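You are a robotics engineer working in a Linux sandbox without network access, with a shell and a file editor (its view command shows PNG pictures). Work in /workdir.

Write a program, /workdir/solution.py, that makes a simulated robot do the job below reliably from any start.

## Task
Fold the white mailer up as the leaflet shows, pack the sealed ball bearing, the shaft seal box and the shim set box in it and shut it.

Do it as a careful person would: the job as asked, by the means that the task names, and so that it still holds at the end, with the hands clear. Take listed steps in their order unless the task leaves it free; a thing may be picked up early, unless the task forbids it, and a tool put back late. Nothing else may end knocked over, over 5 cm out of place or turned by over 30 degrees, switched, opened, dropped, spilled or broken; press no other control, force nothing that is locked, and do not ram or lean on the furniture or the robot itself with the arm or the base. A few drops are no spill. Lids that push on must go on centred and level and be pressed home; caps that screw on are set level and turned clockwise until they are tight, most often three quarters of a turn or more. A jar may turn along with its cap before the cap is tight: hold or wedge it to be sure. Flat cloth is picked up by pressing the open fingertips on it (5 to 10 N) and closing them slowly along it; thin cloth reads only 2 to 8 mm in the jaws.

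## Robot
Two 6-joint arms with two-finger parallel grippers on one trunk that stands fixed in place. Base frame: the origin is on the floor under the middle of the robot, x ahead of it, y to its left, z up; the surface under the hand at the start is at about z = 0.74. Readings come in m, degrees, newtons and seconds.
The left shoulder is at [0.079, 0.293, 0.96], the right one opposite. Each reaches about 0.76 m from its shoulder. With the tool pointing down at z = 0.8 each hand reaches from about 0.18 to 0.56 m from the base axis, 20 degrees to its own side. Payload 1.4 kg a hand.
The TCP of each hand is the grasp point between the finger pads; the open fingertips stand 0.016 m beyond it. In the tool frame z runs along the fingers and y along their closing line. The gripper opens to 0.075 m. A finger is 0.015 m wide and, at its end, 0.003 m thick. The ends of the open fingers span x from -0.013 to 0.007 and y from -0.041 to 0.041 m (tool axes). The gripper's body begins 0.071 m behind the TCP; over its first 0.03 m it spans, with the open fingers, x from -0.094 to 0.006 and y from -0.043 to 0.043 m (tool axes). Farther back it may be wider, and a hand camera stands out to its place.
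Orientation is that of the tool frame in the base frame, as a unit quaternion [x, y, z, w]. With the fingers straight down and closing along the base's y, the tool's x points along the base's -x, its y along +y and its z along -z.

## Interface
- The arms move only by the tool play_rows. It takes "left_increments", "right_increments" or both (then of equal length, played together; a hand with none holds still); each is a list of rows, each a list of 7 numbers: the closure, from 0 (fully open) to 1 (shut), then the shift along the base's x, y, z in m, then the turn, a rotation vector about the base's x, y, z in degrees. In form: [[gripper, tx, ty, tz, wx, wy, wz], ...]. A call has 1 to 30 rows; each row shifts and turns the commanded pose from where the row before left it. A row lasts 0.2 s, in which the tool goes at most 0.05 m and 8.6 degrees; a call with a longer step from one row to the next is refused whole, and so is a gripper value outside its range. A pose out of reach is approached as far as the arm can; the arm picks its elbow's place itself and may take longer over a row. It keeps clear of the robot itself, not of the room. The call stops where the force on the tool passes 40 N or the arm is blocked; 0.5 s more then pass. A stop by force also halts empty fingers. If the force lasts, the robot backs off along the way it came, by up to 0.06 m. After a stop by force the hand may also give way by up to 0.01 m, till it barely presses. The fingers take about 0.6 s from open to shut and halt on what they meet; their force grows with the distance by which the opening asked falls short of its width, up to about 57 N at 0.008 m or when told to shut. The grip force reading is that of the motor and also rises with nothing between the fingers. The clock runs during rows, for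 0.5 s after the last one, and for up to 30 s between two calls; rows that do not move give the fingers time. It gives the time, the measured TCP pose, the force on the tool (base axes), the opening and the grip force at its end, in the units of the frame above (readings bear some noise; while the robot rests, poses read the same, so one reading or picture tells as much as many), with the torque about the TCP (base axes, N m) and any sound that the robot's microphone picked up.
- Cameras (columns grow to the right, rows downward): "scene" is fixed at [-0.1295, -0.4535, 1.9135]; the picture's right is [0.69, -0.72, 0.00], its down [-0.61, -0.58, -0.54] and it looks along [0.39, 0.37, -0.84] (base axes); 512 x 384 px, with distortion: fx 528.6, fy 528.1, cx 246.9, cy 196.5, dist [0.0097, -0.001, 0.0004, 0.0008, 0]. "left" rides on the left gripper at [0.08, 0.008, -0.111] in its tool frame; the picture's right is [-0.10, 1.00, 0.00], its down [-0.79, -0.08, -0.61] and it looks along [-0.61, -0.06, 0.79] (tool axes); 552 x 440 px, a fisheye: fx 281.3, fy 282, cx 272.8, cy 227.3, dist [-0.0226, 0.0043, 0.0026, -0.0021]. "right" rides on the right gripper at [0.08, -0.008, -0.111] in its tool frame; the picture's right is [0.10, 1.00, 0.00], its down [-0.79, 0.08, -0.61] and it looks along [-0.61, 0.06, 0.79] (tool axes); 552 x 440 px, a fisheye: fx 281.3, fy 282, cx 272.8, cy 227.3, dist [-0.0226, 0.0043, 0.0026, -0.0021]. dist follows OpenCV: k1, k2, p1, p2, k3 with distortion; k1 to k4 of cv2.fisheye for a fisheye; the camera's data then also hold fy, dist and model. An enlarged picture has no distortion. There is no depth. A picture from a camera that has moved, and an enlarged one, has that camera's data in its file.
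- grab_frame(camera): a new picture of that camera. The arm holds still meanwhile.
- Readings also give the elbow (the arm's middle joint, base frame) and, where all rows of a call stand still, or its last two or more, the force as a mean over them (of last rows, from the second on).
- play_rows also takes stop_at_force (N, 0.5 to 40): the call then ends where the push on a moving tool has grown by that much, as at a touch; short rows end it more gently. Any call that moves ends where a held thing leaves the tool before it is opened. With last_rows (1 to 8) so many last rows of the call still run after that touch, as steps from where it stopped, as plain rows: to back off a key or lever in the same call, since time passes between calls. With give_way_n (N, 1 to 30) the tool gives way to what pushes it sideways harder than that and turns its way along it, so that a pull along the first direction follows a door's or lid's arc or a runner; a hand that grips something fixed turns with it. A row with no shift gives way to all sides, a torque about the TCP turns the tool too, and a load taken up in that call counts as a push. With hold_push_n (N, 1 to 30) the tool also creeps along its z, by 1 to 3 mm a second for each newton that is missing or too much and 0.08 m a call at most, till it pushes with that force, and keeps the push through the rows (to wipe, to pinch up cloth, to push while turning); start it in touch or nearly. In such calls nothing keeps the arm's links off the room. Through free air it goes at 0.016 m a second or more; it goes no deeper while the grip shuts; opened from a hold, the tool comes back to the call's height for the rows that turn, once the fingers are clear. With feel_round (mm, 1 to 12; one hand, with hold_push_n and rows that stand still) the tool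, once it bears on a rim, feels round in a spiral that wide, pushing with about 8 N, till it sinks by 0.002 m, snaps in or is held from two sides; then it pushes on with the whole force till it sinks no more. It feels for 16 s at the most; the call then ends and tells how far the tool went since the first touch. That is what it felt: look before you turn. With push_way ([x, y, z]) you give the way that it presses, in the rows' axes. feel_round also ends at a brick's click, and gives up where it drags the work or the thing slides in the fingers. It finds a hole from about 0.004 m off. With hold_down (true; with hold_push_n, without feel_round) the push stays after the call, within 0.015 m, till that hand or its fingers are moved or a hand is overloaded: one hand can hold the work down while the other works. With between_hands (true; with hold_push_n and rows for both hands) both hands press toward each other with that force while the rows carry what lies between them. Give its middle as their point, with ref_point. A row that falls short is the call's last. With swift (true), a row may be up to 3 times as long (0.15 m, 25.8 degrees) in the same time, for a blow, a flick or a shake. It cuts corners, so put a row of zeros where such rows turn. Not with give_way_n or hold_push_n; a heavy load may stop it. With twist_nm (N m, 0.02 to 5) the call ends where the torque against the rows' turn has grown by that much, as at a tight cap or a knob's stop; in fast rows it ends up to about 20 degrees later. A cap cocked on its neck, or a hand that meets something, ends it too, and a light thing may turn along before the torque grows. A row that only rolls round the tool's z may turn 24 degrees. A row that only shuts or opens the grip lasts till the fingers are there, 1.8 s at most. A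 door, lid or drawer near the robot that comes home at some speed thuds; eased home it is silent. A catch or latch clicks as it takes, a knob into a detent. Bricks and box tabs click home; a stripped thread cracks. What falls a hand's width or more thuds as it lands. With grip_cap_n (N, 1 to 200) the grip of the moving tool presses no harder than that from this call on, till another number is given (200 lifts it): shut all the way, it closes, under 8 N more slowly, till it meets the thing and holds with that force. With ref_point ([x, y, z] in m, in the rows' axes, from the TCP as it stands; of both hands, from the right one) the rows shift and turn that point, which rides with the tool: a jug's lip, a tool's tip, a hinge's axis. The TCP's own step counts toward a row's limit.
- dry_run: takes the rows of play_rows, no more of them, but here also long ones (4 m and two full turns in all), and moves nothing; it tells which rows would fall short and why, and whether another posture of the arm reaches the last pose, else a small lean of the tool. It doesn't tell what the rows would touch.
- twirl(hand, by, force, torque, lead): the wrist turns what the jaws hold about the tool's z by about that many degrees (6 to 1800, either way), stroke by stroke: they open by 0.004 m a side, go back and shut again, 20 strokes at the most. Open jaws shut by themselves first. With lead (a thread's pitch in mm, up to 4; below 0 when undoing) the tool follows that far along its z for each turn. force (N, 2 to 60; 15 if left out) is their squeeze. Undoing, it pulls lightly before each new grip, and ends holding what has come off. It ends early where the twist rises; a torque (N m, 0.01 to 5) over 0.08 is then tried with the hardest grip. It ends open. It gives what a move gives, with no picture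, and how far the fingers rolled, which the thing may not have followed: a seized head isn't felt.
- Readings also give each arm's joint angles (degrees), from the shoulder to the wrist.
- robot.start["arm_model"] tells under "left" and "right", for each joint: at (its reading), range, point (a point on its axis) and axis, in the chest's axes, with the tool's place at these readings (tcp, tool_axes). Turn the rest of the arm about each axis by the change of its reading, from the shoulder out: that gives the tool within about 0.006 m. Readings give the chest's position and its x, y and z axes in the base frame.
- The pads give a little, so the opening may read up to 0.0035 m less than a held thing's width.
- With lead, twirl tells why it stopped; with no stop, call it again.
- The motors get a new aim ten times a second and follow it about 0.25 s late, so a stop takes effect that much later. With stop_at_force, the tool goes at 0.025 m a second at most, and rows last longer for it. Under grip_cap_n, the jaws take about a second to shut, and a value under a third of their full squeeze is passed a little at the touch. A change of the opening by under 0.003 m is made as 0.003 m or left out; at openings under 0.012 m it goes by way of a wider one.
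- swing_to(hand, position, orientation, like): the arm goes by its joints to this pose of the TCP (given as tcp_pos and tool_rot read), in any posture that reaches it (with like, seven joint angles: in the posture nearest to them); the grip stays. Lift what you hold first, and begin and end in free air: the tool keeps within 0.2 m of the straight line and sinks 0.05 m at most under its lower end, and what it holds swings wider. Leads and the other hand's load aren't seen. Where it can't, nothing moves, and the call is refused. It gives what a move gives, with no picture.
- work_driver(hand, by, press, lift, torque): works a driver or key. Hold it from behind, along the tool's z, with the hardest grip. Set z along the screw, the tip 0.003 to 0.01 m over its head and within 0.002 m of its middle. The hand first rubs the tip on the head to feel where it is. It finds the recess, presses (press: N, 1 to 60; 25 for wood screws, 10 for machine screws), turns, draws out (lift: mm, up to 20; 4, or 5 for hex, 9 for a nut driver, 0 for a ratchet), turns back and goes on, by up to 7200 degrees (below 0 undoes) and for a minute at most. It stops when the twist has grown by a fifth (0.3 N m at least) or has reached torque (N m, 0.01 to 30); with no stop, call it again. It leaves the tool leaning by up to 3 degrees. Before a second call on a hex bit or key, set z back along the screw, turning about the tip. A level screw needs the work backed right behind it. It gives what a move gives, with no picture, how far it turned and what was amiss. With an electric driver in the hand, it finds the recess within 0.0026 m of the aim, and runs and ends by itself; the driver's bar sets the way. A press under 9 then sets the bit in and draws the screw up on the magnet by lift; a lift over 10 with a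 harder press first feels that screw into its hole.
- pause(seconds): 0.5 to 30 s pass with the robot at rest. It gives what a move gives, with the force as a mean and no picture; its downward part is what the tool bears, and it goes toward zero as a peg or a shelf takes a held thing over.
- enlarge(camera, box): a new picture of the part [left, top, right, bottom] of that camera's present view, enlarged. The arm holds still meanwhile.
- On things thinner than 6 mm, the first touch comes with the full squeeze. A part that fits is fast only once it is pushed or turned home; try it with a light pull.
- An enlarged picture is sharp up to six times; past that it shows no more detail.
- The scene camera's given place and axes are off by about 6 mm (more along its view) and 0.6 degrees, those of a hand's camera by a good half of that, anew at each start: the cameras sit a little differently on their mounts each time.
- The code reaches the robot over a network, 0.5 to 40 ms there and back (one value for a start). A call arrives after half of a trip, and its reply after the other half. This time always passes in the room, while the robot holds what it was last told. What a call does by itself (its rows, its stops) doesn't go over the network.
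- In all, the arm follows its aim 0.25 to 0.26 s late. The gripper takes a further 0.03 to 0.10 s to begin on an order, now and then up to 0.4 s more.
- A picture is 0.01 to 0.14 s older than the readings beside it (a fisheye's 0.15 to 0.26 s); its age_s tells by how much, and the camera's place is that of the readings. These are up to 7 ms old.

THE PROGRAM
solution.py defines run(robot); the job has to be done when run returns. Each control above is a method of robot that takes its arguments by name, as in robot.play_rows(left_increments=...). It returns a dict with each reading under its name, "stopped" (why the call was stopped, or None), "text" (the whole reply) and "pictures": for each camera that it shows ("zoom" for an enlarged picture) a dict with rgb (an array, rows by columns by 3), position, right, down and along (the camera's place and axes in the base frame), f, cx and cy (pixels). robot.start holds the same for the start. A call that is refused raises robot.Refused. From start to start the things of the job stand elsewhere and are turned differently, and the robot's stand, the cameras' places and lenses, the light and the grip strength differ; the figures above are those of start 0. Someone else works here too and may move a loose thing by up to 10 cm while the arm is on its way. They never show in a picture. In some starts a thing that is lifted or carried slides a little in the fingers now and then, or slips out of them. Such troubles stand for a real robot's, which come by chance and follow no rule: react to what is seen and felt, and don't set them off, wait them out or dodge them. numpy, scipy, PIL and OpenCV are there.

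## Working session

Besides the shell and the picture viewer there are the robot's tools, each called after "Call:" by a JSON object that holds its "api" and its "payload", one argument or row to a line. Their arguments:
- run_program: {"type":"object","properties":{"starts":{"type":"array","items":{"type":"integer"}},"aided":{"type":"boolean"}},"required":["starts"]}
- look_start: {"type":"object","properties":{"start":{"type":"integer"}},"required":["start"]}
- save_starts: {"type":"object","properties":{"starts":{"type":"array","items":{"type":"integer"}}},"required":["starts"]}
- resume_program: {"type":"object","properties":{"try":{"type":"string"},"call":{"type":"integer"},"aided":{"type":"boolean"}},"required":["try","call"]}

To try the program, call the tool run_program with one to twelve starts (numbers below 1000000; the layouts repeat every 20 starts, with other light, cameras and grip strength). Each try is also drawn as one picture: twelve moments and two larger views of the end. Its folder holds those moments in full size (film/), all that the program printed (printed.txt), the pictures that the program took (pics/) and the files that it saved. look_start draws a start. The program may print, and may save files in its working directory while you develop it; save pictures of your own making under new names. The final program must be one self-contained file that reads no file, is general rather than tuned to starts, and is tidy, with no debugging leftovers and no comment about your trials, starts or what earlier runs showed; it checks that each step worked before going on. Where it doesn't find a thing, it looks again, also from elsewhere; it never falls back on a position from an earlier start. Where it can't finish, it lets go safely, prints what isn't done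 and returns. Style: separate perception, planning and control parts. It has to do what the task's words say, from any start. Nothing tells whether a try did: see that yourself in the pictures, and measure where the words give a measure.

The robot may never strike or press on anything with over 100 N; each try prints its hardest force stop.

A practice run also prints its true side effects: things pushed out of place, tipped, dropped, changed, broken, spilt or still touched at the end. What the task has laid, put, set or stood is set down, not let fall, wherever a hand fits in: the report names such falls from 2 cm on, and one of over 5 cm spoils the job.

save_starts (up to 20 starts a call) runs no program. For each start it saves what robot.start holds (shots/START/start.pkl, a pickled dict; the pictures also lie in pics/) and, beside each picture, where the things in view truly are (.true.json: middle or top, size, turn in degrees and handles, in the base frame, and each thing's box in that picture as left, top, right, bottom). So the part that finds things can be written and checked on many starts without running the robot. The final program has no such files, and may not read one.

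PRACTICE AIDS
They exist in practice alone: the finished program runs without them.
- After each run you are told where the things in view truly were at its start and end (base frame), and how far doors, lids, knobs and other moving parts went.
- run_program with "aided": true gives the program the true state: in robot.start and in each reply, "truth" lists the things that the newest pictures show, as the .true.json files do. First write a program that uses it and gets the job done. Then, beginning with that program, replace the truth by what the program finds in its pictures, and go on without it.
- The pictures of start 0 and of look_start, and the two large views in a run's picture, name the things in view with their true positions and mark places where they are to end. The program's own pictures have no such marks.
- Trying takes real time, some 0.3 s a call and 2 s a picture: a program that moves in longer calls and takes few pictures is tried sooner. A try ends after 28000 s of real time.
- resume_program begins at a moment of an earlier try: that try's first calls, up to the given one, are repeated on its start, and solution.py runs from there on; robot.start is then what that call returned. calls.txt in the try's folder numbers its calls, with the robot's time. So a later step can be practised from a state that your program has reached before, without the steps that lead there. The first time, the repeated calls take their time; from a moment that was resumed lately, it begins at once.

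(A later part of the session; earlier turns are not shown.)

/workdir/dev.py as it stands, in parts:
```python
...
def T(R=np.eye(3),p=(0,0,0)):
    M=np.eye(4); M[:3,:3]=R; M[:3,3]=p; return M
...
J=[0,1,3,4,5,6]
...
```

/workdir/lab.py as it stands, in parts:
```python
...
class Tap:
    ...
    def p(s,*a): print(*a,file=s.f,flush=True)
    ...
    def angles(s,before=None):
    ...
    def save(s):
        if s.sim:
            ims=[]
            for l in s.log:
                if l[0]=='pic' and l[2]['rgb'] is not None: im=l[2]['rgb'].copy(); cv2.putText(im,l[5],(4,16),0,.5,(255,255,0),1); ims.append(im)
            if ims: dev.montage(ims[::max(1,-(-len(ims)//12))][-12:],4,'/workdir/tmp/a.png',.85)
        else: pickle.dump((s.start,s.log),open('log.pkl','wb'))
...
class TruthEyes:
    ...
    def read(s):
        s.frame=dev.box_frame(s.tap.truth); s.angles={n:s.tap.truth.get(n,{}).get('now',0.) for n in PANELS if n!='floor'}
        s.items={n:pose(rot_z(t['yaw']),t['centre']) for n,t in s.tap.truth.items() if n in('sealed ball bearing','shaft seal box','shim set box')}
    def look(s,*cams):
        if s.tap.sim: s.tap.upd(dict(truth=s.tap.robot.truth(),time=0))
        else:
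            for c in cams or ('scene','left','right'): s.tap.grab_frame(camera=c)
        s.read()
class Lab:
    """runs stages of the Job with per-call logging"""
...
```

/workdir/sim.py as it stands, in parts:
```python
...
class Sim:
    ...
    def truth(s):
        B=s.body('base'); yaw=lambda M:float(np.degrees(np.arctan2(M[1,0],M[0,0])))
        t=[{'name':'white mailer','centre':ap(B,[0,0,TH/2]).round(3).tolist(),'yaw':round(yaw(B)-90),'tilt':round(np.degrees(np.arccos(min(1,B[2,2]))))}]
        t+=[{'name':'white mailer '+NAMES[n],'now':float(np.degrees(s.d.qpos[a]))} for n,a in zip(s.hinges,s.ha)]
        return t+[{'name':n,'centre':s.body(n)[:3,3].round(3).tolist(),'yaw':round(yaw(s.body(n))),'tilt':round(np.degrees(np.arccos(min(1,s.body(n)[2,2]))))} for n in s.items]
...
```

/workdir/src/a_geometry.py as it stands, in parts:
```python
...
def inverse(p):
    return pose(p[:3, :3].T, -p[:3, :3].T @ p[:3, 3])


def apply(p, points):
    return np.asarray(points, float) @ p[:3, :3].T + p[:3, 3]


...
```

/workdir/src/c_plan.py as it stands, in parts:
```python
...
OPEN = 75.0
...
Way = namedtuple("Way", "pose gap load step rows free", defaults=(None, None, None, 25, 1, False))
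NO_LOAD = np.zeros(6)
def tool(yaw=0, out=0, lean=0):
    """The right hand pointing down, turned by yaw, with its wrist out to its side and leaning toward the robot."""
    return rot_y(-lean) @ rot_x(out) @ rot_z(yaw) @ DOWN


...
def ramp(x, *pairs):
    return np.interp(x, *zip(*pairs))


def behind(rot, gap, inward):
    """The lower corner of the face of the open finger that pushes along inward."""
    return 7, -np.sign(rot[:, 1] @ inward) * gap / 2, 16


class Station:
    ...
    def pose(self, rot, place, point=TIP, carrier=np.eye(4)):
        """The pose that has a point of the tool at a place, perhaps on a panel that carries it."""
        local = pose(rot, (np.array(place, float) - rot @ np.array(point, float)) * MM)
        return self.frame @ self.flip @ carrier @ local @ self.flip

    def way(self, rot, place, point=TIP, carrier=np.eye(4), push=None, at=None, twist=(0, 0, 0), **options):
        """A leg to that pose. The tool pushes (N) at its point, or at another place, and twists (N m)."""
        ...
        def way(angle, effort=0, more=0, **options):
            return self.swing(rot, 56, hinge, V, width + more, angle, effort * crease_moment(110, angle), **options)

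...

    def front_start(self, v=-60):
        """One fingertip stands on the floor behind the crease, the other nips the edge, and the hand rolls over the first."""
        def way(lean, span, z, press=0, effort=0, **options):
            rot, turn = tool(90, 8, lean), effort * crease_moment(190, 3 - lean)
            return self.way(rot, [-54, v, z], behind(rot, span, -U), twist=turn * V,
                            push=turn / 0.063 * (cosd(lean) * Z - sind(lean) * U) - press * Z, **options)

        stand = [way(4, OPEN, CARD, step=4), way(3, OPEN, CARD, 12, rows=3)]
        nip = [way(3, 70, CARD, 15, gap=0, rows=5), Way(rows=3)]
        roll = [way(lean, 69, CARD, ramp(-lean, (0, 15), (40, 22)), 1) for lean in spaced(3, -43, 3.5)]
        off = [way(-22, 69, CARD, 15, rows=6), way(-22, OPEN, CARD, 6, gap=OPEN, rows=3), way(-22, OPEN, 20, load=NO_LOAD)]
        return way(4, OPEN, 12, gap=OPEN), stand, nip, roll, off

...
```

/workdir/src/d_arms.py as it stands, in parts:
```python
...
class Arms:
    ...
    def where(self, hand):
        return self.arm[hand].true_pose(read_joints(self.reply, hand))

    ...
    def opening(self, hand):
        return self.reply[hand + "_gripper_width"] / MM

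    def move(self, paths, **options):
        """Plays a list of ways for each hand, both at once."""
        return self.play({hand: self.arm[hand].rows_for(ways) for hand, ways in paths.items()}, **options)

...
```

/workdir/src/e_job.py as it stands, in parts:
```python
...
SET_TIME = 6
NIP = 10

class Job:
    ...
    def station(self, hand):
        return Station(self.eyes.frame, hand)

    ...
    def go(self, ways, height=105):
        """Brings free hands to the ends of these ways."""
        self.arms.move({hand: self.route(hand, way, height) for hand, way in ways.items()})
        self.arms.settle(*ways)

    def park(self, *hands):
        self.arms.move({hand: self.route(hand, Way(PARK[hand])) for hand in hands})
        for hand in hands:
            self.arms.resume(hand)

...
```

```bash
cd /workdir && cat sim.py && cat model.py && cat dev.py | head -120
```

```text
"""own rough offline model (from measurements) with a fake robot API, for checking motions"""
import mujoco, pickle, copy
from dev import *
from model import PANELS, NAMES, TH
from scipy.spatial import ConvexHull
f=lambda v:' '.join(f'{x:.6g}' for x in np.ravel(v))
def boxv(a,b): return np.array([[x,y,z] for x in (a[0],b[0]) for y in (a[1],b[1]) for z in (a[2],b[2])],float)
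def cylv(c,r,z0,z1,n=10): return np.array([[c[0]+r*np.cos(t),c[1]+r*np.sin(t),z] for t in np.arange(n)*2*np.pi/n for z in (z0,z1)])
FING=np.array([(-5,0,16),(7,0,16),(-5,2.6,16),(7,2.6,16),(7,0,-60),(7,24,-48),(7,24,-60),(-85,0,-52),(-85,24,-52),(-85,0,-60),(-85,24,-60)],float)
HAND={'palm':boxv((-94,-43,-88),(6,43,-62)),'motor':cylv((-44.5,0),29,-200,-88),'stick':boxv((-16,-5,-116),(70,5,-106)),'cam':boxv((68,-14,-124),(96,14,-96))}
HL={'F':190,'B':190,'L':175,'T':165,'FE':57,'BE':57,'O':123,'I':117,'W':110}
class Refused(Exception): pass
class Sim:
    Refused=Refused
    def __init__(s,pose=(.33,0,0),err=0.,seed=0,share=.62,stiff=1.15,mu=.85,items=(),start=11):
        rng=np.random.default_rng(seed); st=pickle.load(open(f'/workdir/shots/{start}/start.pkl','rb')); s.model=st['arm_model']
        s.kin={h:Kin(st['arm_model'][h],np.array([0,0,.96])) for h in HANDS}; s.share=share
        s.off={h:np.radians(rng.normal(0,1,6)*err*np.array([.15,.1,.12,.3,.3,.3])) for h in HANDS}
        s.V={}; A=[]; act=[]; eq=[]; W=[]
        def mesh(n,V,extra=''): s.V[n]=np.array(V); A.append(f'<mesh name="{n}" vertex="{f(V)}"/>'); return f'<geom name="{n}" type="mesh" mesh="{n}" {extra}/>'
        for h,bit in zip(HANDS,(2,4)):
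            K=s.kin[h]; x=''; ct=f'contype="{bit}" conaffinity="1" priority="1"'
            for j in range(6):
                x+=f'<body name="{h}{j}" gravcomp="1"><inertial pos="{f(K.pt[min(j+1,5)])}" mass="{[.5,1,.7,.3,.3,.4][j]}" diaginertia=".001 .001 .001"/><joint name="{h}{j}" pos="{f(K.pt[j])}" axis="{f(K.ax[j])}" armature=".03" damping="{[5,5,5,1,1,1][j]}" frictionloss="{DEAD[j]*KP[j]}" solimpfriction=".999 .9999 .001" solreffriction=".004 1"/>'
                act.append(f'<position name="{h}{j}" joint="{h}{j}" kp="{KP[j]}"/>')
            for n,V in HAND.items(): x+=mesh(f'{h[0]}_{n}',ap(K.M,V/1e3),ct+' friction=".5"')
            for sg,n in ((1,'p'),(-1,'m')):
                x+=f'<body name="{h}{n}" gravcomp="1"><inertial pos="{f(K.M[:3,3])}" mass=".05" diaginertia="1e-5 1e-5 1e-5"/><joint name="{h}{n}" type="slide" axis="{f(sg*K.M[:3,1])}" range="0 .0375" solreflimit=".004 1" solimplimit=".99 .999 .001" damping="300" armature=".2"/>'+mesh(f'{h[0]}_f{n}',ap(K.M,FING*[1,sg,1]/1e3),ct+f' friction="{mu} .005" condim="4"')+'</body>'
                act.append(f'<position name="{h}{n}" joint="{h}{n}" kp="14000" forcerange="-57 57"/>')
            eq.append(f'<joint joint1="{h}p" joint2="{h}m" solref=".004 1" solimp=".99 .999 .001"/>'); W.append(x+'</body>'*6)
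        s.hinges=[n for n in PANELS if n!='base']; s.M0=np.array([stiff*HL[n if n in HL else ('I' if n[1:]=='T' else n[1:])]/1e3 for n in s.hinges]); s.k=s.M0/np.radians(6); s.emax=np.full(len(s.k),np.radians(6))
        def body(n):
            par,pt,ax,out=PANELS[n]; V=np.array([(u/1e3,v/1e3,z) for u,v in out for z in (0,TH)])
            if n[1:] in ('T','I'): V[:,1]=np.sign(V[:,1])*np.clip(abs(V[:,1]),*((.1615,.1679) if n[1]=='T' else (.168,.2287)))
            g=mesh('c_'+n,V,'density="1750" friction=".43"')
            if par is None: x=f'<body name="base" gravcomp=".9" pos="{pose[0]} {pose[1]} .74" euler="0 0 {np.radians(pose[2])}"><joint type="free" name="card" armature="0"/>'
            else:
                k=s.k[s.hinges.index(n)]; x=f'<body name="{n}" gravcomp=".9"><joint name="{n}" pos="{pt[0]/1e3} {pt[1]/1e3} {TH/2}" axis="{ax[0]} {ax[1]} 0" stiffness="{k}" damping="{k*.1}" armature="2e-5" frictionloss="{k*.06}" solimpfriction=".9999 .9999 .001" solreffriction=".004 1" range="-2.2 3.08"/>'
            return x+g+''.join(body(c) for c in PANELS if PANELS[c][0]==n)+'</body>'
        W.append(body('base')); s.items=[i[0] for i in items]
        for n,p,yaw in items:
            V,ms={'sealed ball bearing':(cylv((0,0),27.5,-10,10,16),.2),'shaft seal box':(boxv((-25,-25,-9),(25,25,9)),.03),'shim set box':(boxv((-35,-20,-8.5),(35,20,8.5)),.05)}[n]
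            W.append(f'<body name="{n}" pos="{p[0]} {p[1]} .7505" euler="0 0 {np.radians(yaw)}"><freejoint/>'+mesh('i_'+n,V/1e3,f'mass="{ms}" friction=".45"')+'</body>')
        xml=f'''<mujoco><compiler angle="radian" autolimits="true"/><option timestep=".001" integrator="implicitfast" cone="elliptic" impratio="10"/><default><geom solref=".005 1" solimp=".98 .995 .001"/></default><asset>{''.join(A)}</asset>
<worldbody><geom name="table" type="plane" size="1 1 .1" pos="0 0 .74" friction=".43"/>{''.join(W)}</worldbody><contact>{''.join(f'<exclude body1="base" body2="{a}{b}"/>' for a in 'lr' for b in ('FE','BE'))}</contact><equality>{''.join(eq)}</equality><actuator>{''.join(act)}</actuator></mujoco>'''
        s.m=m=mujoco.MjModel.from_xml_string(xml); s.d=d=mujoco.MjData(m)
        s.qa={h:[m.joint(f'{h}{j}').qposadr[0] for j in range(6)] for h in HANDS}; s.ca={h:m.actuator(f'{h}0').id for h in HANDS}
        s.ha=np.array([m.joint(n).qposadr[0] for n in s.hinges]); s.hj=np.array([m.joint(n).id for n in s.hinges]); s.hd=m.jnt_dofadr[s.hj]; n=len(s.ha); s.rest=np.zeros(n); s.anchor=np.zeros(n); s.sg=np.ones(n); s.latched=set()
        s.q={h:s.kin[h].q0.copy() for h in HANDS}; s.cmd={h:s.kin[h].M.copy() for h in HANDS}; s.w={h:.0375 for h in HANDS}
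        for h in HANDS:
            d.qpos[s.qa[h]]=s.off[h]; d.ctrl[s.ca[h]:s.ca[h]+6]=s.off[h]; d.ctrl[s.ca[h]+6:s.ca[h]+8]=.0375
            for n in 'pm': d.qpos[m.joint(h+n).qposadr[0]]=.0375
        s.ims=[]; s.touch={}; s.view=(-35,30); s.warn=set(); s.step(5); s.start=dict(s.read(),arm_model=s.model,truth=s.truth(),sim=True)
    def step(s,n=1):
        m,d=s.m,s.d
        for _ in range(n):
            mujoco.mj_step(m,d,20); th=d.qpos[s.ha]; y=np.radians(17)
            flip=(th-s.rest)*s.sg<-y; s.anchor[flip]=s.rest[flip]; s.sg[flip]*=-1
            s.rest=s.sg*np.maximum(s.sg*s.rest,s.sg*s.anchor+s.share*(s.sg*(th-s.anchor)-y)); m.qpos_spring[s.ha]=s.rest
            s.emax=np.maximum(s.emax,abs(th-s.rest)); k=s.M0*(.75+.25*s.emax/np.radians(45))/s.emax; m.jnt_stiffness[s.hj]=k; m.dof_damping[s.hd]=k*.1+2e-3; m.dof_frictionloss[s.hd]=k*.06
            for sd in 'lr':
                ix=[s.hinges.index(sd+c) for c in 'OTI']
                if sd not in s.latched and th[ix].sum()>4.3:
                    p=ap(inv(s.body('base')),ap(s.body(sd+'I'),[0,(.229 if sd=='l' else -.229),TH/2]))
                    if abs(abs(p[1])-.0917)<.003 and p[2]<.006 and abs(th[ix[0]]-np.pi/2)<.12: s.latched.add(sd)
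                if sd in s.latched:
                    m.qpos_spring[s.ha[ix]]=np.pi/2
                    for i in ix: m.jnt_stiffness[m.joint(s.hinges[i]).id]=5; m.dof_damping[m.joint(s.hinges[i]).dofadr[0]]=.05
    def contacts(s):
        out={}; F=np.zeros(6)
        for i in range(s.d.ncon):
            c=s.d.contact[i]; a,b=sorted(s.m.geom(g).name for g in c.geom)
            if b=='table' and a[0] in 'ci': continue
            mujoco.mj_contactForce(s.m,s.d,i,F); out[a+'|'+b]=out.get(a+'|'+b,0)+F[0]
        return out
    def body(s,n): b=s.d.body(n); return T(b.xmat.reshape(3,3),b.xpos)
    def read(s):
        r={'time':s.d.time,'stopped':None,'text':'','chest position':[0,0,.96]}
        for h in HANDS:
            q=s.d.qpos[s.qa[h]]+s.kin[h].q0-s.off[h]; M=s.kin[h].fk(q); a=np.zeros(7); a[J]=np.degrees(q)
            r.update({h+'_tcp_pos':M[:3,3].round(4),h+'_tool_rot':Rot.from_matrix(M[:3,:3]).as_quat(),h+'_joint angles':a.round(1),h+'_wrist_force':np.zeros(3),h+'_wrist_torque':np.zeros(3),h+'_gripper_width':round(float(s.d.joint(h+'p').qpos[0]+s.d.joint(h+'m').qpos[0]),4)})
        return r
    def truth(s):
        B=s.body('base'); yaw=lambda M:float(np.degrees(np.arctan2(M[1,0],M[0,0])))
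        t=[{'name':'white mailer','centre':ap(B,[0,0,TH/2]).round(3).tolist(),'yaw':round(yaw(B)-90),'tilt':round(np.degrees(np.arccos(min(1,B[2,2]))))}]
        t+=[{'name':'white mailer '+NAMES[n],'now':float(np.degrees(s.d.qpos[a]))} for n,a in zip(s.hinges,s.ha)]
        return t+[{'name':n,'centre':s.body(n)[:3,3].round(3).tolist(),'yaw':round(yaw(s.body(n))),'tilt':round(np.degrees(np.arccos(min(1,s.body(n)[2,2]))))} for n in s.items]
    def clear(s):
        segs={}
        for h in HANDS:
            M,p,a=s.kin[h].chain(s.q[h]); L=[(p[2],p[3],.035),(p[3],p[4],.04),(ap(M,[-.0445,0,-.19]),ap(M,[-.0445,0,-.09]),.03),(p[4],p[4]-a[4]*.05*np.sign(a[4]@(p[5]-p[4])),.035)]
            P=[(x+(y-x)*t,r) for x,y,r in L for t in np.linspace(0,1,6)]+[(x,0.) for x in ap(M,[[x,y,z] for x in (-.094,-.044,.006) for y in (-.043,0,.043) for z in (-.06,-.088)]+[[0,0,.016],[.04,0,-.111]])]+[(ap(M,[.082,0,-.111]),.014)]
            segs[h]=(np.array([x for x,r in P]),np.array([r for x,r in P]))
            X,r=segs[h]
            if ((X[:,0]-r<.165)&(X[:,2]-r<.895)).any(): s.warn.add('plank '+h)
            if ((X[:,2]-r<.745)&(r>.02)).any(): s.warn.add('table '+h)
        (X,r),(Y,q)=segs['left'],segs['right']; return (np.linalg.norm(X[:,None]-Y,axis=2)-r[:,None]-q).min()
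    def play_rows(s,left_increments=None,right_increments=None,grip_cap_n=None,**kw):
        rows={h:v for h,v in (('left',left_increments),('right',right_increments)) if v}; n=len(list(rows.values())[0]); d=s.d; gap=1
        for h in rows:
            if grip_cap_n: s.m.actuator_forcerange[s.ca[h]+6:s.ca[h]+8,0]=-min(57,grip_cap_n)
        for i in range(n):
            q0=dict(s.q); wg={}
            for h,R in rows.items():
                r=np.array(R[i]); C=s.cmd[h]; s.cmd[h]=T(rvd(r[4:])@C[:3,:3],C[:3,3]+r[1:4]); s.q[h],e=s.kin[h].ik(s.cmd[h],s.q[h]); wg[h]=(1-r[0])*.0375-(.004 if r[0]>=1 else 0)
                if e>2e-3: s.warn.add('reach '+h)
            for h in rows:
                if hasattr(s,'arms'): w,_=s.arms.arm[h].chain.torques(s.q[h],np.zeros(6)); ix=[s.m.joint(f'{h}{j}').dofadr[0] for j in range(6)]; s.m.dof_frictionloss[ix]=KP*np.radians(np.array([.42,.6,.75,.95,1.05,.75])+np.array([.06,.1,.06,.2,.2,.2])*abs(w-d.qfrc_actuator[ix]*.8))
            for k in range(10):
                for h in rows:
                    d.ctrl[s.ca[h]:s.ca[h]+6]=q0[h]+(s.q[h]-q0[h])*(k+1)/10-s.kin[h].q0+s.off[h]; s.w[h]+=np.clip(wg[h]-s.w[h],-.00125,.00125); d.ctrl[s.ca[h]+6:s.ca[h]+8]=s.w[h]
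                s.step()
            gap=min(gap,s.clear())
            for k,v in s.contacts().items(): s.touch[k]=max(v,s.touch.get(k,0))
        for k in range(25):
            for h in rows: s.w[h]+=np.clip(wg[h]-s.w[h],-.00125,.00125); d.ctrl[s.ca[h]+6:s.ca[h]+8]=s.w[h]
            s.step()
        if gap<.03: s.warn.add(f'arms {gap*1e3:.0f}')
        return s.read()
    def pause(s,seconds): s.step(10); return s.read()
    def grab_frame(s,camera): return dict(s.read(),truth=s.truth(),pictures={camera:{'rgb':s.render()}})
    def report(s):
        t=' '.join(f'{k.replace("c_","").replace("base","b").replace("table","tb").replace("_f","")}:{v:.0f}' for k,v in s.touch.items() if v>.5 and 'fm|' +k[-4:-2]+'fp' not in k)+(' WARN '+str(s.warn) if s.warn else ''); s.touch={}; s.warn=set(); return t
    def render(s,W=420,H=360,sc=900):
        az,el=np.radians(s.view); fw=np.array([np.cos(el)*np.cos(az),np.cos(el)*np.sin(az),-np.sin(el)]); rt=unit(np.cross(fw,[0,0,1])); R=np.array([rt,np.cross(fw,rt),fw]); c=s.body('base')[:3,3]+[.03,0,.07]
        im=np.full((H,W,3),(50,95,65),np.uint8); zb=np.full((H,W),9.); idb=np.zeros((H,W),int)
        if not hasattr(s,'hull'): s.hull={n:ConvexHull(V) for n,V in s.V.items()}
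        for gi,(n,V) in enumerate(s.V.items()):
            M=s.body(s.m.body(s.m.geom(n).bodyid[0]).name); X=(ap(M,V)-c)@R.T; P=X[:,:2]*sc+[W/2,H/2]; col=np.array({'c':(240,235,220),'l':(90,110,200),'r':(200,100,90),'i':(220,200,40)}[n[0]])
            for t,e in zip(s.hull[n].simplices,s.hull[n].equations):
                N=R@M[:3,:3]@e[:3]
                if N[2]>-1e-3: continue
                x0,y0=np.maximum(P[t].min(0).astype(int),0); x1,y1=np.minimum(P[t].max(0).astype(int)+2,[W,H])
                if x1<=x0 or y1<=y0: continue
                mk=np.zeros((y1-y0,x1-x0),np.uint8); cv2.fillConvexPoly(mk,((P[t]-[x0,y0])*16).astype(np.int32),1,shift=4); yy,xx=np.mgrid[y0:y1,x0:x1]
                z=np.clip(X[t[0],2]-(N[0]*(xx-P[t[0],0])+N[1]*(yy-P[t[0],1]))/sc/N[2],X[t,2].min(),X[t,2].max()); k=(mk>0)&(z<zb[y0:y1,x0:x1])
                zb[y0:y1,x0:x1][k]=z[k]; idb[y0:y1,x0:x1][k]=gi+1; im[y0:y1,x0:x1][k]=col*(.55+.45*max(0,N@unit([.4,-.6,-.7])))
        im[1:,1:][(idb[1:,1:]!=idb[:-1,1:])|(idb[1:,1:]!=idb[1:,:-1])]=20
        return im
    KEEP=('rest','anchor','sg','latched','emax','q','cmd','w')
    def snap(s): return copy.deepcopy(dict(qpos=s.d.qpos,qvel=s.d.qvel,ctrl=s.d.ctrl,time=s.d.time,**{k:getattr(s,k) for k in s.KEEP}))
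    def load(s,c):
        s.d.qpos[:]=c['qpos']; s.d.qvel[:]=c['qvel']; s.d.ctrl[:]=c['ctrl']; s.d.time=c['time']
        for k in s.KEEP: setattr(s,k,c[k])
        s.m.qpos_spring[s.ha]=s.rest; mujoco.mj_forward(s.m,s.d)
    def swing_to(s,hand,position,orientation,like=None): return s.read()
if __name__=='__main__':
    t=time.time(); s=Sim(); s.step(100); print(time.time()-t); t=time.time(); s.step(100); print('2 s sim:',time.time()-t,s.truth()[:3]); montage([s.render()],1,'/workdir/tmp/a.png')
from dev import *
from scipy.ndimage import map_coordinates
TH=0.0026
def mir(P): return [(u,-v) for u,v in P][::-1]
def sym(P): return P+mir(P)
def flipu(P): return [(-u,v) for u,v in P][::-1]
EAR=[(64.6,94.8),(122,94.8),(120.1,127.5),(106,152.3),(69,152.3),(64.6,148.2)]
WING=[(127.2,86.8),(237.4,86.8),(218.3,140.7),(176.6,140.7),(161.8,132),(150.8,124.2),(139.6,114.2),(132.6,105.2),(128.4,96.2)]
# name: parent, hinge point, hinge axis, outline
PANELS={'base':(None,None,None,[(-61.5,-98.3),(61.5,-98.3),(61.5,98.3),(-61.5,98.3)]),
 'F':('base',(-61.5,0),(0,1),sym([(-113.3,0.01),(-115,6.4),(-119,10.2),(-124.2,11.5),(-124.2,95),(-61.5,95)])[::-1]),
 'B':('base',(61.5,0),(0,-1),[(61.5,-95),(124.8,-95),(124.8,95),(61.5,95)]),
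 'L':('B',(124.8,0),(0,-1),[(124.8,-87.3),(244,-87.3),(244,87.3),(124.8,87.3)]),
 'T':('L',(244,0),(0,-1),sym([(300.6,60.6),(298.8,69.2),(293.8,76.6),(286.6,81.2),(278.4,82.7),(244,82.7)]))}
for s,sg in (('l',1),('r',-1)):
    f=(lambda P:P) if sg>0 else mir
    PANELS[s+'FE']=('F',(0,sg*94.8),(sg,0),f(flipu(EAR)))
    PANELS[s+'BE']=('B',(0,sg*94.8),(sg,0),f(EAR))
    PANELS[s+'O']=('base',(0,sg*98.3),(sg,0),f([(-61.5,98.3),(61.5,98.3),(62.8,104.5),(62.8,161.4),(-62.8,161.4),(-62.8,104.5)]))
    PANELS[s+'T']=(s+'O',(0,sg*161.4),(sg,0),f([(-58.6,161.4),(58.6,161.4),(58.5,168),(-58.5,168)]))
    PANELS[s+'I']=(s+'T',(0,sg*168),(sg,0),f([(-58.5,168),(58.5,168),(55.8,228.9),(-55.8,228.9)]))
    PANELS[s+'W']=('L',(0,sg*86.8),(sg,0),f(WING))
NAMES={'F':'front wall','B':'back wall','L':'lid','T':'tuck'}
for s,w in (('l','left'),('r','right')):
    NAMES.update({s+'FE':w+' front ear',s+'BE':w+' back ear',s+'O':w+' outer wall',s+'T':w+' wall top',s+'I':w+' inner wall',s+'W':w+' lid wing'})
def panel_frames(ang):
    Fr={'base':np.eye(4)}
    for n,(par,pt,ax,_) in PANELS.items():
        if par is None: continue
        R=rvd(np.array([*ax,0.])*ang.get(n,0)); p=np.array([pt[0]/1e3,pt[1]/1e3,TH/2]); Fr[n]=Fr[par]@T(R,p-R@p)
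    return Fr
HALF=[(-113.3,0),(-115,6.4),(-119,10.2),(-124.2,11.5),(-124.2,95),(-122,96.5),(-120.1,127.5),(-106,152.3),(-69,152.3),(-64.6,148.2),None,(-62.8,153),(-62.8,161.4),(-58.6,162),(-55.8,228.9),(-45,228.9),None,(-19,228.9),(19,228.9),None,(45,228.9),(55.8,228.9),(58.6,162),(62.8,161.4),(62.8,153),None,(64.6,148.2),(69,152.3),(106,152.3),(120.1,127.5),(121.3,108),None,(132.6,105.2),(139.6,114.2),(150.8,124.2),(161.8,132),(176.6,140.7),(218.3,140.7),(237.2,88),(244,87.3),None,(246,82.7),(278.4,82.7),(286.6,81.2),(293.8,76.6),(298.8,69.2),(300.6,60.6),(300.6,0)]
def outline_samples(step=5.):
    P=[];N=[]
    for a,b in zip(HALF[:-1],HALF[1:]):
        if a is None or b is None: continue
        a=np.array(a);b=np.array(b);L=np.linalg.norm(b-a); n=int(round(L/step))
        t=(b-a)/L
        for i in range(n):
            p=a+(b-a)*(i+.5)/n
            for sg in (1,-1): P.append([p[0]/1e3,sg*p[1]/1e3,TH]); N.append([-t[1],sg*t[0],0])
    return np.array(P),np.array(N)
OP,ON=outline_samples()
def fit_flat(p,C,ranges=(30,20,12,8,5,3,3),show=None):
    """C: camera pose in box frame (initial). returns refined, rms px, n"""
    rgb=p['rgb'].astype(np.float32); g=(rgb[...,0]+rgb[...,2])/2; g=cv2.GaussianBlur(g,(0,0),.7); H,W=g.shape
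    for rg in ranges:
        q=project(p,OP,C); tq=project(p,OP+np.cross(ON,[0,0,1])*1e-3,C)-q; n=np.stack([-tq[:,1],tq[:,0]],1); n/=np.linalg.norm(n,axis=1)[:,None]
        n*=np.sign(((project(p,OP+ON*1e-3,C)-q)*n).sum(1))[:,None]
        s=np.arange(-rg-3,rg+3.01,.5); S=q[:,None]+n[:,None]*s[None,:,None]
        I=map_coordinates(g,[S[...,1],S[...,0]],order=1,mode='nearest')
        Gm=map_coordinates(rgb[...,1],[S[...,1],S[...,0]],order=1,mode='nearest')
        hi=np.percentile(g,90)
        d=(I[:,:-4]-I[:,4:]); sc=s[2:-2]
        i=np.argmax(d[:,4:-4],1)+4; k=np.arange(len(q)); a,b,c=d[k,i-1],d[k,i],d[k,i+1]
        off=sc[i]+.5*np.clip(.5*(a-c)/np.minimum(a-2*b+c,-1e-6),-1,1)
        out=np.minimum(i+2+8,I.shape[1]-1)
        ok=(b>25)&(q[:,0]>4)&(q[:,0]<W-5)&(q[:,1]>4)&(q[:,1]<H-5)&(Gm[k,out]>I[k,out]*1.12)
        tgt=q+n*off[:,None]
        for it in range(4):
            q0=project(p,OP[ok],C); r=((q0-tgt[ok])*n[ok]).sum(1)
            Jm=np.stack([((project(p,OP[ok],C@T(rv(e[:3]),e[3:]))-q0)*n[ok]).sum(1)/1e-5 for e in np.eye(6)*1e-5],1)
            w=1/(1+(r/max(.5,rg/5))**2); A=Jm.T@(Jm*w[:,None])+np.diag([1,1,1,10,10,10])*rg*30
            x=-np.linalg.solve(A,Jm.T@(w*r)); C=C@T(rv(x[:3]),x[3:])
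    inl=abs(r)<1
    if show is not None:
        im=p['rgb'].copy()
        for a,o in zip(project(p,OP,C),ok): cv2.circle(im,tuple(int(round(z*8)) for z in a),6,(255,0,0) if o else (0,0,255),-1,shift=3)
        show.append(im)
    return C,float(np.sqrt(np.mean(r[inl]**2))),int(inl.sum()),int(ok.sum())
import numpy as np, pickle, os, sys, time, json
from scipy.spatial.transform import Rotation as Rot
import cv2
np.set_printoptions(precision=4, suppress=True, linewidth=170)
HANDS=('left','right')
def rv(v): return Rot.from_rotvec(np.asarray(v,float)).as_matrix()
def rvd(v): return rv(np.radians(v))
def logR(R): return Rot.from_matrix(R).as_rotvec()
def T(R=np.eye(3),p=(0,0,0)):
    M=np.eye(4); M[:3,:3]=R; M[:3,3]=p; return M
def inv(M): return T(M[:3,:3].T,-M[:3,:3].T@M[:3,3])
def ap(M,P): return np.asarray(P,float)@M[:3,:3].T+M[:3,3]
def unit(v): v=np.asarray(v,float); return v/np.linalg.norm(v)
def frame(z,x):
    z=unit(z); x=np.asarray(x,float); x=unit(x-z*(x@z)); return np.column_stack([x,np.cross(z,x),z])
DOWN=frame([0,0,-1],[-1,0,0])
def Rz(d): return rvd([0,0,d])
def Ry(d): return rvd([0,d,0])
def Rx(d): return rvd([d,0,0])
J=[0,1,3,4,5,6]
class Kin:
    def __init__(s,m,chest):
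        s.q0=np.radians(np.array(m['at'])[J]); s.lim=np.radians(np.array(m['range'])[J])
        s.pt=np.array(m['point'])[J]+chest; s.ax=np.array([unit(m['axis'][j]) for j in J])
        U,_,V=np.linalg.svd(np.array(m['tool_axes']).T)
        s.M=T(U@V,np.array(m['tcp'])+chest)
    def chain(s,q):
        G=np.eye(4); pts=[];axs=[]
        for i in range(6):
            pts.append(ap(G,s.pt[i])); axs.append(G[:3,:3]@s.ax[i])
            R=cv2.Rodrigues(s.ax[i]*(q[i]-s.q0[i]))[0]; G=G@T(R,s.pt[i]-R@s.pt[i])
        return G@s.M,np.array(pts),np.array(axs)
    def fk(s,q): return s.chain(q)[0]
    def jac(s,q):
        M,p,a=s.chain(q); return M,np.vstack([np.cross(a,M[:3,3]-p).T,a.T])
    def ik(s,G,q=None,it=60):
        q=s.q0.copy() if q is None else q.copy()
        W=np.array([1,1,1,.2,.2,.2])
        for _ in range(it):
            M,Jm=s.jac(q); e=np.r_[G[:3,3]-M[:3,3],cv2.Rodrigues(G[:3,:3]@M[:3,:3].T)[0].ravel()]*W
            if np.linalg.norm(e)<2e-5: break
            Jw=Jm*W[:,None]; d=np.linalg.solve(Jw.T@Jw+1e-5*np.eye(6),Jw.T@e)
            d*=min(1,0.4/max(1e-9,abs(d).max())); q=np.clip(q+d,s.lim[:,0],s.lim[:,1])
        return q,np.linalg.norm(e)
def read_pose(r,h): return T(Rot.from_quat(r[h+'_tool_rot']).as_matrix(),r[h+'_tcp_pos'])
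def read_q(r,h): return np.radians(np.array(r[h+'_joint angles'])[J])
def cam_pose(p):
    U,_,V=np.linalg.svd(np.column_stack([p['right'],p['down'],p['along']])); return T(U@V,p['position'])
def project(p,P,C=None):
    C=cam_pose(p) if C is None else C
    X=ap(inv(C),P); m=p.get('model'); k=p.get('dist')
    if m=='fisheye':
        r=np.hypot(X[...,0],X[...,1])+1e-12; t=np.arctan2(r,X[...,2]); t2=t*t
        d=t*(1+t2*(k[0]+t2*(k[1]+t2*(k[2]+t2*k[3]))))/r; x=X[...,0]*d; y=X[...,1]*d
    else:
        z=np.maximum(X[...,2],1e-3); x=X[...,0]/z; y=X[...,1]/z
        if m=='radial':
            r2=x*x+y*y; d=1+r2*(k[0]+r2*(k[1]+r2*k[4]))
            x,y=x*d+2*k[2]*x*y+k[3]*(r2+2*x*x), y*d+k[2]*(r2+2*y*y)+2*k[3]*x*y
    return np.stack([p['f']*x+p['cx'],p.get('fy',p['f'])*y+p['cy']],-1)
def lerpT(A,B,t):
    return T(rv(t*logR(B[:3,:3]@A[:3,:3].T))@A[:3,:3],A[:3,3]*(1-t)+B[:3,3]*t)
class Dev:
    def __init__(s,robot,state=None):
        s.robot=robot; s.r=robot.start; s.log=[]; s.f=open('log.txt','w'); s.truth={}; s.n=0
        s.cmd={h:read_pose(s.r,h) for h in HANDS}; s.g={h:round(1-s.r[h+'_gripper_width']/0.075,2) for h in HANDS}
        s.g={h:min(1,max(0,v)) for h,v in s.g.items()}
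        if 'arm_model' in s.r: s.kin={h:Kin(s.r['arm_model'][h],np.array(s.r['chest position'])) for h in HANDS}
        s.upd(s.r)
    def p(s,*a): print(*a,file=s.f,flush=True)
    def upd(s,r):
        for t in r.get('truth',[]) or []: s.truth[t['name'].replace('white mailer ','')]=t
    def pose(s,h): return read_pose(s.r,h)
    def F(s,h): return np.array(s.r[h+'_wrist_force'])
    def rows(s,h,poses,gs):
        out=[];A=s.cmd[h]
        for B,g in zip(poses,gs):
            out.append([float(g)]+list(map(float,B[:3,3]-A[:3,3]))+list(map(float,np.degrees(logR(B[:3,:3]@A[:3,:3].T))))); A=B
        return out
    def play(s,paths,grips=None,**kw):
        n=max(len(v) for v in paths.values()); grips=grips or {}
        for i in range(0,n,30):
            a={};end={}
            for h,P in paths.items():
                P=(list(P)+[P[-1]]*n)[:n][i:i+30]; g=grips.get(h,s.g[h]); g=[g]*n if np.isscalar(g) else (list(g)+[g[-1]]*n)[:n]
                a[h+'_increments']=s.rows(h,P,g[i:i+30]); end[h]=(P[-1],g[i:i+30][-1])
            r=s.robot.play_rows(**a,**kw); s.r=r; s.n+=1
            for h in paths: s.cmd[h],s.g[h]=end[h]
            s.log.append(('move',{k:v for k,v in r.items() if k not in('pictures','truth')},dict(s.cmd),kw))
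            note=[x for x in r['text'].split('\n') if not x.startswith(('left_','right_','chest','time')) and 'allow a turn' not in x]
            if note: s.p('  NOTE',note)
            if any('out of reach' in x for x in note): r['stopped']=r['stopped'] or 'reach'
            if r['stopped']:
                s.p('  STOPPED',r['stopped'])
                for h in paths: s.cmd[h]=s.pose(h)
                break
        return s.r
    def seg(s,A,B,step=0.03,deg=7):
        n=int(max(1,np.ceil(max(np.linalg.norm(B[:3,3]-A[:3,3])/step,np.degrees(np.linalg.norm(logR(B[:3,:3]@A[:3,:3].T)))/deg)-1e-6)))
        return [lerpT(A,B,(i+1)/n) for i in range(n)]
    def via(s,h,Ts,step=0.03,deg=7):
        out=[];A=s.cmd[h]
        for B in Ts: out+=s.seg(A,B,step,deg); A=B
        return out
    def go(s,step=0.03,deg=7,grips=None,kw={},**tg):
        return s.play({h:s.via(h,v if isinstance(v,list) else [v],step,deg) for h,v in tg.items()},grips,**kw)
    def settle(s,h,G,n=3,tol=0.0012):
        for _ in range(n):
            M=s.pose(h); e=G[:3,3]-M[:3,3]
            if np.linalg.norm(e)<tol: break
            C=s.cmd[h].copy(); C[:3,3]+=e; C[:3,:3]=rv(0.7*logR(G[:3,:3]@M[:3,:3].T))@C[:3,:3]; s.go(**{h:C})
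    def grip(s,h,g,n=3,**kw): return s.play({h:[s.cmd[h]]*n},{h:g},**kw)
    def pic(s,cam,box=None,tag=''):
        r=s.robot.grab_frame(camera=cam) if box is None else s.robot.enlarge(camera=cam,box=[int(b) for b in box])
        s.upd(r); p=dict(list(r['pictures'].values())[0]); s.n+=1
        s.log.append(('pic',cam,p,r.get('truth'),{k:v for k,v in s.r.items() if k not in('pictures','truth')},tag)); return p
    def angles(s):
        ab=lambda n:''.join(w[0] for w in n.split()).upper()
        return ' '.join(f"{ab(n)}={t['now']:.0f}" for n,t in s.truth.items() if 'now' in t and abs(t['now'])>0.5)+f" box {s.truth['white mailer']['centre']} {s.truth['white mailer']['yaw']} t{s.truth['white mailer']['tilt']}"
    def save(s): pickle.dump((s.robot.start,s.log),open('log.pkl','wb'))
```

View /workdir/start0/pics/000_scene.png

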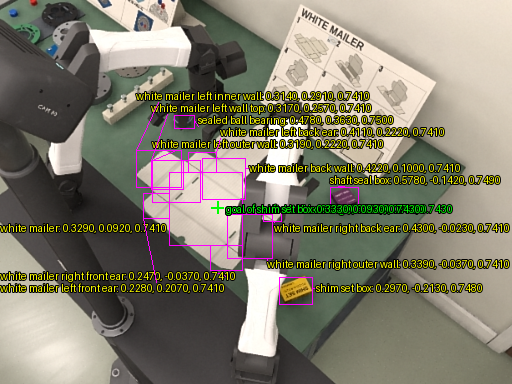

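```bash
cd /workdir && python3 - <<'E'
import re
s=open('src/c_plan.py').read()
s=s.replace('def front_start(self, v=-60):','def front_start(self, v=-60, press=26):')
s=s.replace('stand = [way(4, OPEN, CARD, step=4), way(3, OPEN, CARD, 12, rows=3)]','stand = [way(4, OPEN, CARD, step=4), way(3, OPEN, CARD, press, rows=6)]')
s=s.replace('nip = [way(3, 70, CARD, 15, gap=0, rows=5), Way(rows=3)]','nip = [way(3, 70, CARD, press, gap=0, rows=5), Way(rows=3)]')
s=s.replace('ramp(-lean, (0, 15), (40, 22)), 1)','press, 1)')
open('src/c_plan.py','w').write(s)
E
cat > tmp/x4.py <<'E'
import sys; sys.path.insert(0,'/workdir')
from lab import *
def run(robot):
    L=Lab(robot); J=L.job; A=L.arms; T=L.tap; h='right'; L.quiet=True
    try:
        def see():
            T.enlarge(camera=h,box=[190,120,390,260]); W=inverse(L.eyes.frame)@A.where(h); w=A.opening(h); rot=tool(90,8,0)
            T.p('pic',T.n,*[(apply(W,np.array(behind(rot,w,s*U))*MM)/MM).round(1).tolist() for s in (1,-1)],'F',A.reply['right_wrist_force'],'w',round(w,1),A.reply['right_grasp_force'],'FW',T.truth['front wall']['now'])
        J.park('left')
        for cap,press in ((14,22),(18,27),(24,31)):
            T.p('cap',cap,press)
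            above,stand,nip,roll,off=J.station(h).front_start(press=press); J.go({h:above},30); A.move({h:stand}); see(); A.move({h:nip},grip_cap_n=cap); see()
            for i in range(0,len(roll),2):
                A.move({h:roll[i:i+2]}); see()
                if A.opening(h)<50: break
            else:
                A.move({h:off}); see(); break
            A.move({h:[Way(pose(place=[0,0,.02])@A.aim(h),load=NO_LOAD,rows=4)]}); L.eyes.look('right'); T.p(T.angles())
    finally: T.save()
E
cp tmp/x4.py solution.py
```

```text
(no output)
```

Call:
{"api": "resume_program", "payload": {
  "try": "023_start11",
  "call": 92,
  "aided": true
}}

```text
start 11: the program ran to its end; ended at 112 s after 22 calls; force stops 0; side effects: none; picture: runs/031_start11/film.png
truly, at the start (base frame, m): white mailer middle [0.331, -0.001, 0.741], turned -90.0 degrees; sealed ball bearing middle [0.477, 0.334, 0.75], turned -121.0 degrees; white mailer inside top [0.335, -0.001, 0.743], turned -90.0 degrees; shaft seal box middle [0.584, -0.193, 0.749], turned -78.0 degrees; shim set box middle [0.42, -0.291, 0.748], turned 17.0 degrees; white mailer right outer wall middle [0.331, -0.131, 0.741], turned to 0.0 degrees (shut 90.0, open 0.0); white mailer right wall top middle [0.331, -0.166, 0.741], turned to 0.0 degrees (shut 90.0, open 0.0); white mailer right front ear middle [0.239, -0.123, 0.741], turned to -0.0 degrees (shut 90.0, open 0.0); white mailer right inner wall middle [0.331, -0.2, 0.741], turned to 0.0 degrees (shut 90.0, open 0.0); white mailer right back ear middle [0.423, -0.123, 0.741], turned to 0.0 degrees (shut 90.0, open 0.0); white mailer left front ear middle [0.24, 0.122, 0.741], turned to -0.0 degrees (shut 90.0, open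 0.0); white mailer front wall middle [0.238, -0.001, 0.741], turned to 0.0 degrees (shut 90.0, open 0.0); white mailer left outer wall middle [0.331, 0.129, 0.741], turned to 0.0 degrees (shut 90.0, open 0.0); white mailer left wall top middle [0.331, 0.164, 0.741], turned to 0.0 degrees (shut 90.0, open 0.0); white mailer back wall middle [0.424, -0.001, 0.741], turned to -0.0 degrees (shut 90.0, open 0.0); white mailer left inner wall middle [0.332, 0.198, 0.741], turned to 0.0 degrees (shut 90.0, open 0.0)
truly, at the end (base frame, m): white mailer middle [0.359, 0.001, 0.741], turned -91.0 degrees; sealed ball bearing middle [0.477, 0.334, 0.75], turned -121.0 degrees; white mailer inside top [0.363, 0.0, 0.743], turned -91.0 degrees; white mailer front wall middle [0.268, 0.003, 0.751], turned to 18.6 degrees (shut 90.0, open 0.0); white mailer right front ear middle [0.266, -0.12, 0.751], turned to 0.0 degrees (shut 90.0, open 0.0); white mailer right outer wall middle [0.356, -0.129, 0.742], turned to 0.0 degrees (shut 90.0, open 0.0); white mailer right wall top middle [0.355, -0.164, 0.742], turned to 0.1 degrees (shut 90.0, open 0.0); white mailer back wall middle [0.429, -0.001, 0.772], turned to 73.7 degrees (shut 90.0, open 0.0); white mailer right back ear middle [0.432, -0.123, 0.769], turned to -12.5 degrees (shut 90.0, open 0.0); white mailer right inner wall middle [0.354, -0.199, 0.742], turned to 0.0 degrees (shut 90.0, open 0.0); white mailer left front ear middle [0.272, 0.125, 0.751], turned to 0.0 degrees (shut 90.0, open 0.0); white mailer left outer wall middle [0.362, 0.13, 0.742], turned to 0.0 degrees (shut 90.0, open 0.0); white mailer right lid wing middle [0.489, -0.108, 0.835], turned to 39.5 degrees (shut 90.0, open 0.0); white mailer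 lid middle [0.495, -0.003, 0.821], turned to -55.6 degrees (shut 90.0, open 0.0); white mailer left back ear middle [0.438, 0.12, 0.769], turned to -12.5 degrees (shut 90.0, open 0.0); white mailer left wall top middle [0.363, 0.165, 0.742], turned to 0.1 degrees (shut 90.0, open 0.0)
truly, parts that move: white mailer right outer wall turns from 90 (shut) to 0 (open) degrees: 0 at the start, 0 to 0 on the way, 0 at the end; white mailer right wall top turns from 90 (shut) to 0 (open) degrees: 0 at the start, 0 to 0.1 on the way, 0.1 at the end; white mailer right front ear turns from 90 (shut) to 0 (open) degrees: -0 at the start, -0 to -0 on the way, 0 at the end; white mailer right inner wall turns from 90 (shut) to 0 (open) degrees: 0 at the start, 0 to 0 on the way, 0 at the end; white mailer right back ear turns from 90 (shut) to 0 (open) degrees: 0 at the start, -12.5 to 0 on the way, -12.5 at the end; white mailer left front ear turns from 90 (shut) to 0 (open) degrees: -0 at the start, -0 to -0 on the way, 0 at the end; white mailer front wall turns from 90 (shut) to 0 (open) degrees: 0 at the start, 0 to 45.3 on the way, 18.6 at the end; white mailer left outer wall turns from 90 (shut) to 0 (open) degrees: 0 at the start, 0 to 0 on the way, 0 at the end
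```

```bash
cd /workdir && cat runs/031_start11/log.txt | cut -c1-220
```

```text
cap 14 22
pic 96 [-125.5, -60.3, 1.1] [-50.9, -60.3, 4.3] F [1.7, -2.0, 24.4] w 74.6 0.0 FW 0.0
pic 98 [-122.3, -61.4, 0.8] [-52.3, -61.5, 3.7] F [-1.6, -1.2, 25.4] w 70.0 13.7 FW 0.1
pic 100 [-122.0, -62.4, 7.5] [-52.4, -62.5, 3.4] F [-1.7, -0.4, 20.4] w 69.7 12.7 FW 6.3
pic 102 [-122.0, -62.1, 15.8] [-53.8, -62.3, 3.6] F [-2.5, -0.4, 21.0] w 69.3 9.9 FW 13.5
pic 104 [-121.1, -63.0, 24.1] [-61.5, -63.2, 4.6] F [-3.2, -0.6, 17.8] w 62.7 7.0 FW 20.6
pic 106 [-120.1, -63.2, 30.1] [-66.4, -63.8, 5.3] F [-3.8, -0.8, 19.8] w 59.2 7.3 FW 25.9
pic 108 [-117.8, -63.6, 37.9] [-67.6, -64.2, 6.6] F [-5.5, -0.3, 20.0] w 59.2 15.9 FW 32.5
pic 110 [-114.7, -63.9, 44.6] [-68.8, -64.8, 8.0] F [-5.3, -0.4, 20.0] w 58.7 14.2 FW 38.7
pic 112 [-109.4, -63.5, 52.5] [-68.3, -64.6, 10.6] F [-5.8, -1.7, 20.6] w 58.7 14.0 FW 45.3
pic 114 [-124.3, -55.0, 48.4] [-55.3, -54.7, 19.1] F [0.6, -1.0, -0.3] w 75.0 0.1 FW 18.6
```

```bash
cd /workdir && sed -i 's/^NIP = 10/NIP = 15/' src/e_job.py && echo "import sys; sys.path.insert(0,'/workdir'); from exp import run" > solution.py && python3 exp.py nip earsR -q 2>&1 | tail -20 | cut -c1-200
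```

```text
-- nip
== nip done: call 61 t=106 BW=81 FW=15 LBE=-3 L=-64 RBE=-3 RLW=48 box=369,1,0,y-1,t0
-- front
[62] go l(18,45,16) e(-2,-0,-2) w-0 r(-104,-66,9) e(-1,-1,-2) w56   WARN {'arms 29'}
== front done: call 79 t=134 BW=82 FW=86 LBE=-3 LFE=-3 L=-64 RBE=-2 RFE=-3 RLW=48 box=369,0,0,y0,t0
-- earsR
[81] go l(5,197,13) e(-1,1,-1) w-0   WARN {'arms 27'}
== earsR done: call 105 t=191 BW=82 FW=84 L=-62 RBE=85 RFE=83 RLW=49 box=361,1,0,y-2,t0
```

Call:
{"api": "resume_program", "payload": {
  "try": "023_start11",
  "call": 92,
  "aided": true
}}

```text
start 11: the program ran to its end; ended at 256 s after 137 calls; force stops 0; side effects: none; picture: runs/032_start11/film.png
truly, at the start (base frame, m): white mailer middle [0.331, -0.001, 0.741], turned -90.0 degrees; sealed ball bearing middle [0.477, 0.334, 0.75], turned -121.0 degrees; white mailer inside top [0.335, -0.001, 0.743], turned -90.0 degrees; shaft seal box middle [0.584, -0.193, 0.749], turned -78.0 degrees; shim set box middle [0.42, -0.291, 0.748], turned 17.0 degrees; white mailer right outer wall middle [0.331, -0.131, 0.741], turned to 0.0 degrees (shut 90.0, open 0.0); white mailer right wall top middle [0.331, -0.166, 0.741], turned to 0.0 degrees (shut 90.0, open 0.0); white mailer right front ear middle [0.239, -0.123, 0.741], turned to -0.0 degrees (shut 90.0, open 0.0); white mailer right inner wall middle [0.331, -0.2, 0.741], turned to 0.0 degrees (shut 90.0, open 0.0); white mailer right back ear middle [0.423, -0.123, 0.741], turned to 0.0 degrees (shut 90.0, open 0.0); white mailer left front ear middle [0.24, 0.122, 0.741], turned to -0.0 degrees (shut 90.0, open 0.0); white mailer front wall middle [0.238, -0.001, 0.741], turned to 0.0 degrees (shut 90.0, open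 0.0); white mailer left outer wall middle [0.331, 0.129, 0.741], turned to 0.0 degrees (shut 90.0, open 0.0); white mailer left wall top middle [0.331, 0.164, 0.741], turned to 0.0 degrees (shut 90.0, open 0.0); white mailer back wall middle [0.424, -0.001, 0.741], turned to -0.0 degrees (shut 90.0, open 0.0); white mailer left inner wall middle [0.332, 0.198, 0.741], turned to 0.0 degrees (shut 90.0, open 0.0)
truly, at the end (base frame, m): white mailer middle [0.368, -0.001, 0.742], turned -92.0 degrees; sealed ball bearing middle [0.477, 0.334, 0.75], turned -121.0 degrees; white mailer inside top [0.372, -0.001, 0.743], turned -92.0 degrees; shim set box middle [0.42, -0.291, 0.748], turned 17.0 degrees; white mailer right inner wall middle [0.362, -0.2, 0.742], turned to 0.1 degrees (shut 90.0, open 0.0); white mailer right wall top middle [0.363, -0.165, 0.742], turned to -0.1 degrees (shut 90.0, open 0.0); white mailer right outer wall middle [0.364, -0.131, 0.742], turned to -0.0 degrees (shut 90.0, open 0.0); white mailer left back ear middle [0.413, 0.095, 0.778], turned to 85.6 degrees (shut 90.0, open 0.0); white mailer left front ear middle [0.333, 0.098, 0.774], turned to 84.5 degrees (shut 90.0, open 0.0); white mailer right back ear middle [0.408, -0.1, 0.778], turned to 84.0 degrees (shut 90.0, open 0.0); white mailer right front ear middle [0.328, -0.098, 0.774], turned to 83.6 degrees (shut 90.0, open 0.0); white mailer left outer wall middle [0.371, 0.129, 0.742], turned to 0.3 degrees (shut 90.0, open 0.0); white mailer left lid wing middle [0.507, 0.106, 0.817], turned to -1.3 degrees (shut 90.0, open 0.0); white mailer back wall middle [0.437, -0.003, 0.772], turned to 75.6 degrees (shut 90.0, open 0.0); white mailer left wall top middle [0.372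, 0.164, 0.742], turned to 0.2 degrees (shut 90.0, open 0.0); white mailer front wall middle [0.303, 0.001, 0.773], turned to 84.8 degrees (shut 90.0, open 0.0)
truly, parts that move: white mailer right outer wall turns from 90 (shut) to 0 (open) degrees: 0 at the start, 0 to 3.5 on the way, -0 at the end; white mailer right wall top turns from 90 (shut) to 0 (open) degrees: 0 at the start, -0.2 to 0.4 on the way, -0.1 at the end; white mailer right front ear turns from 90 (shut) to 0 (open) degrees: -0 at the start, -27.9 to 152.2 on the way, 83.6 at the end; white mailer right inner wall turns from 90 (shut) to 0 (open) degrees: 0 at the start, -0.1 to 0.3 on the way, 0.1 at the end; white mailer right back ear turns from 90 (shut) to 0 (open) degrees: 0 at the start, -12.5 to 153.1 on the way, 84 at the end; white mailer left front ear turns from 90 (shut) to 0 (open) degrees: -0 at the start, -27.9 to 153.6 on the way, 84.5 at the end; white mailer front wall turns from 90 (shut) to 0 (open) degrees: 0 at the start, 0 to 147 on the way, 84.8 at the end; white mailer left outer wall turns from 90 (shut) to 0 (open) degrees: 0 at the start, -7.3 to 0.6 on the way, 0.3 at the end
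```

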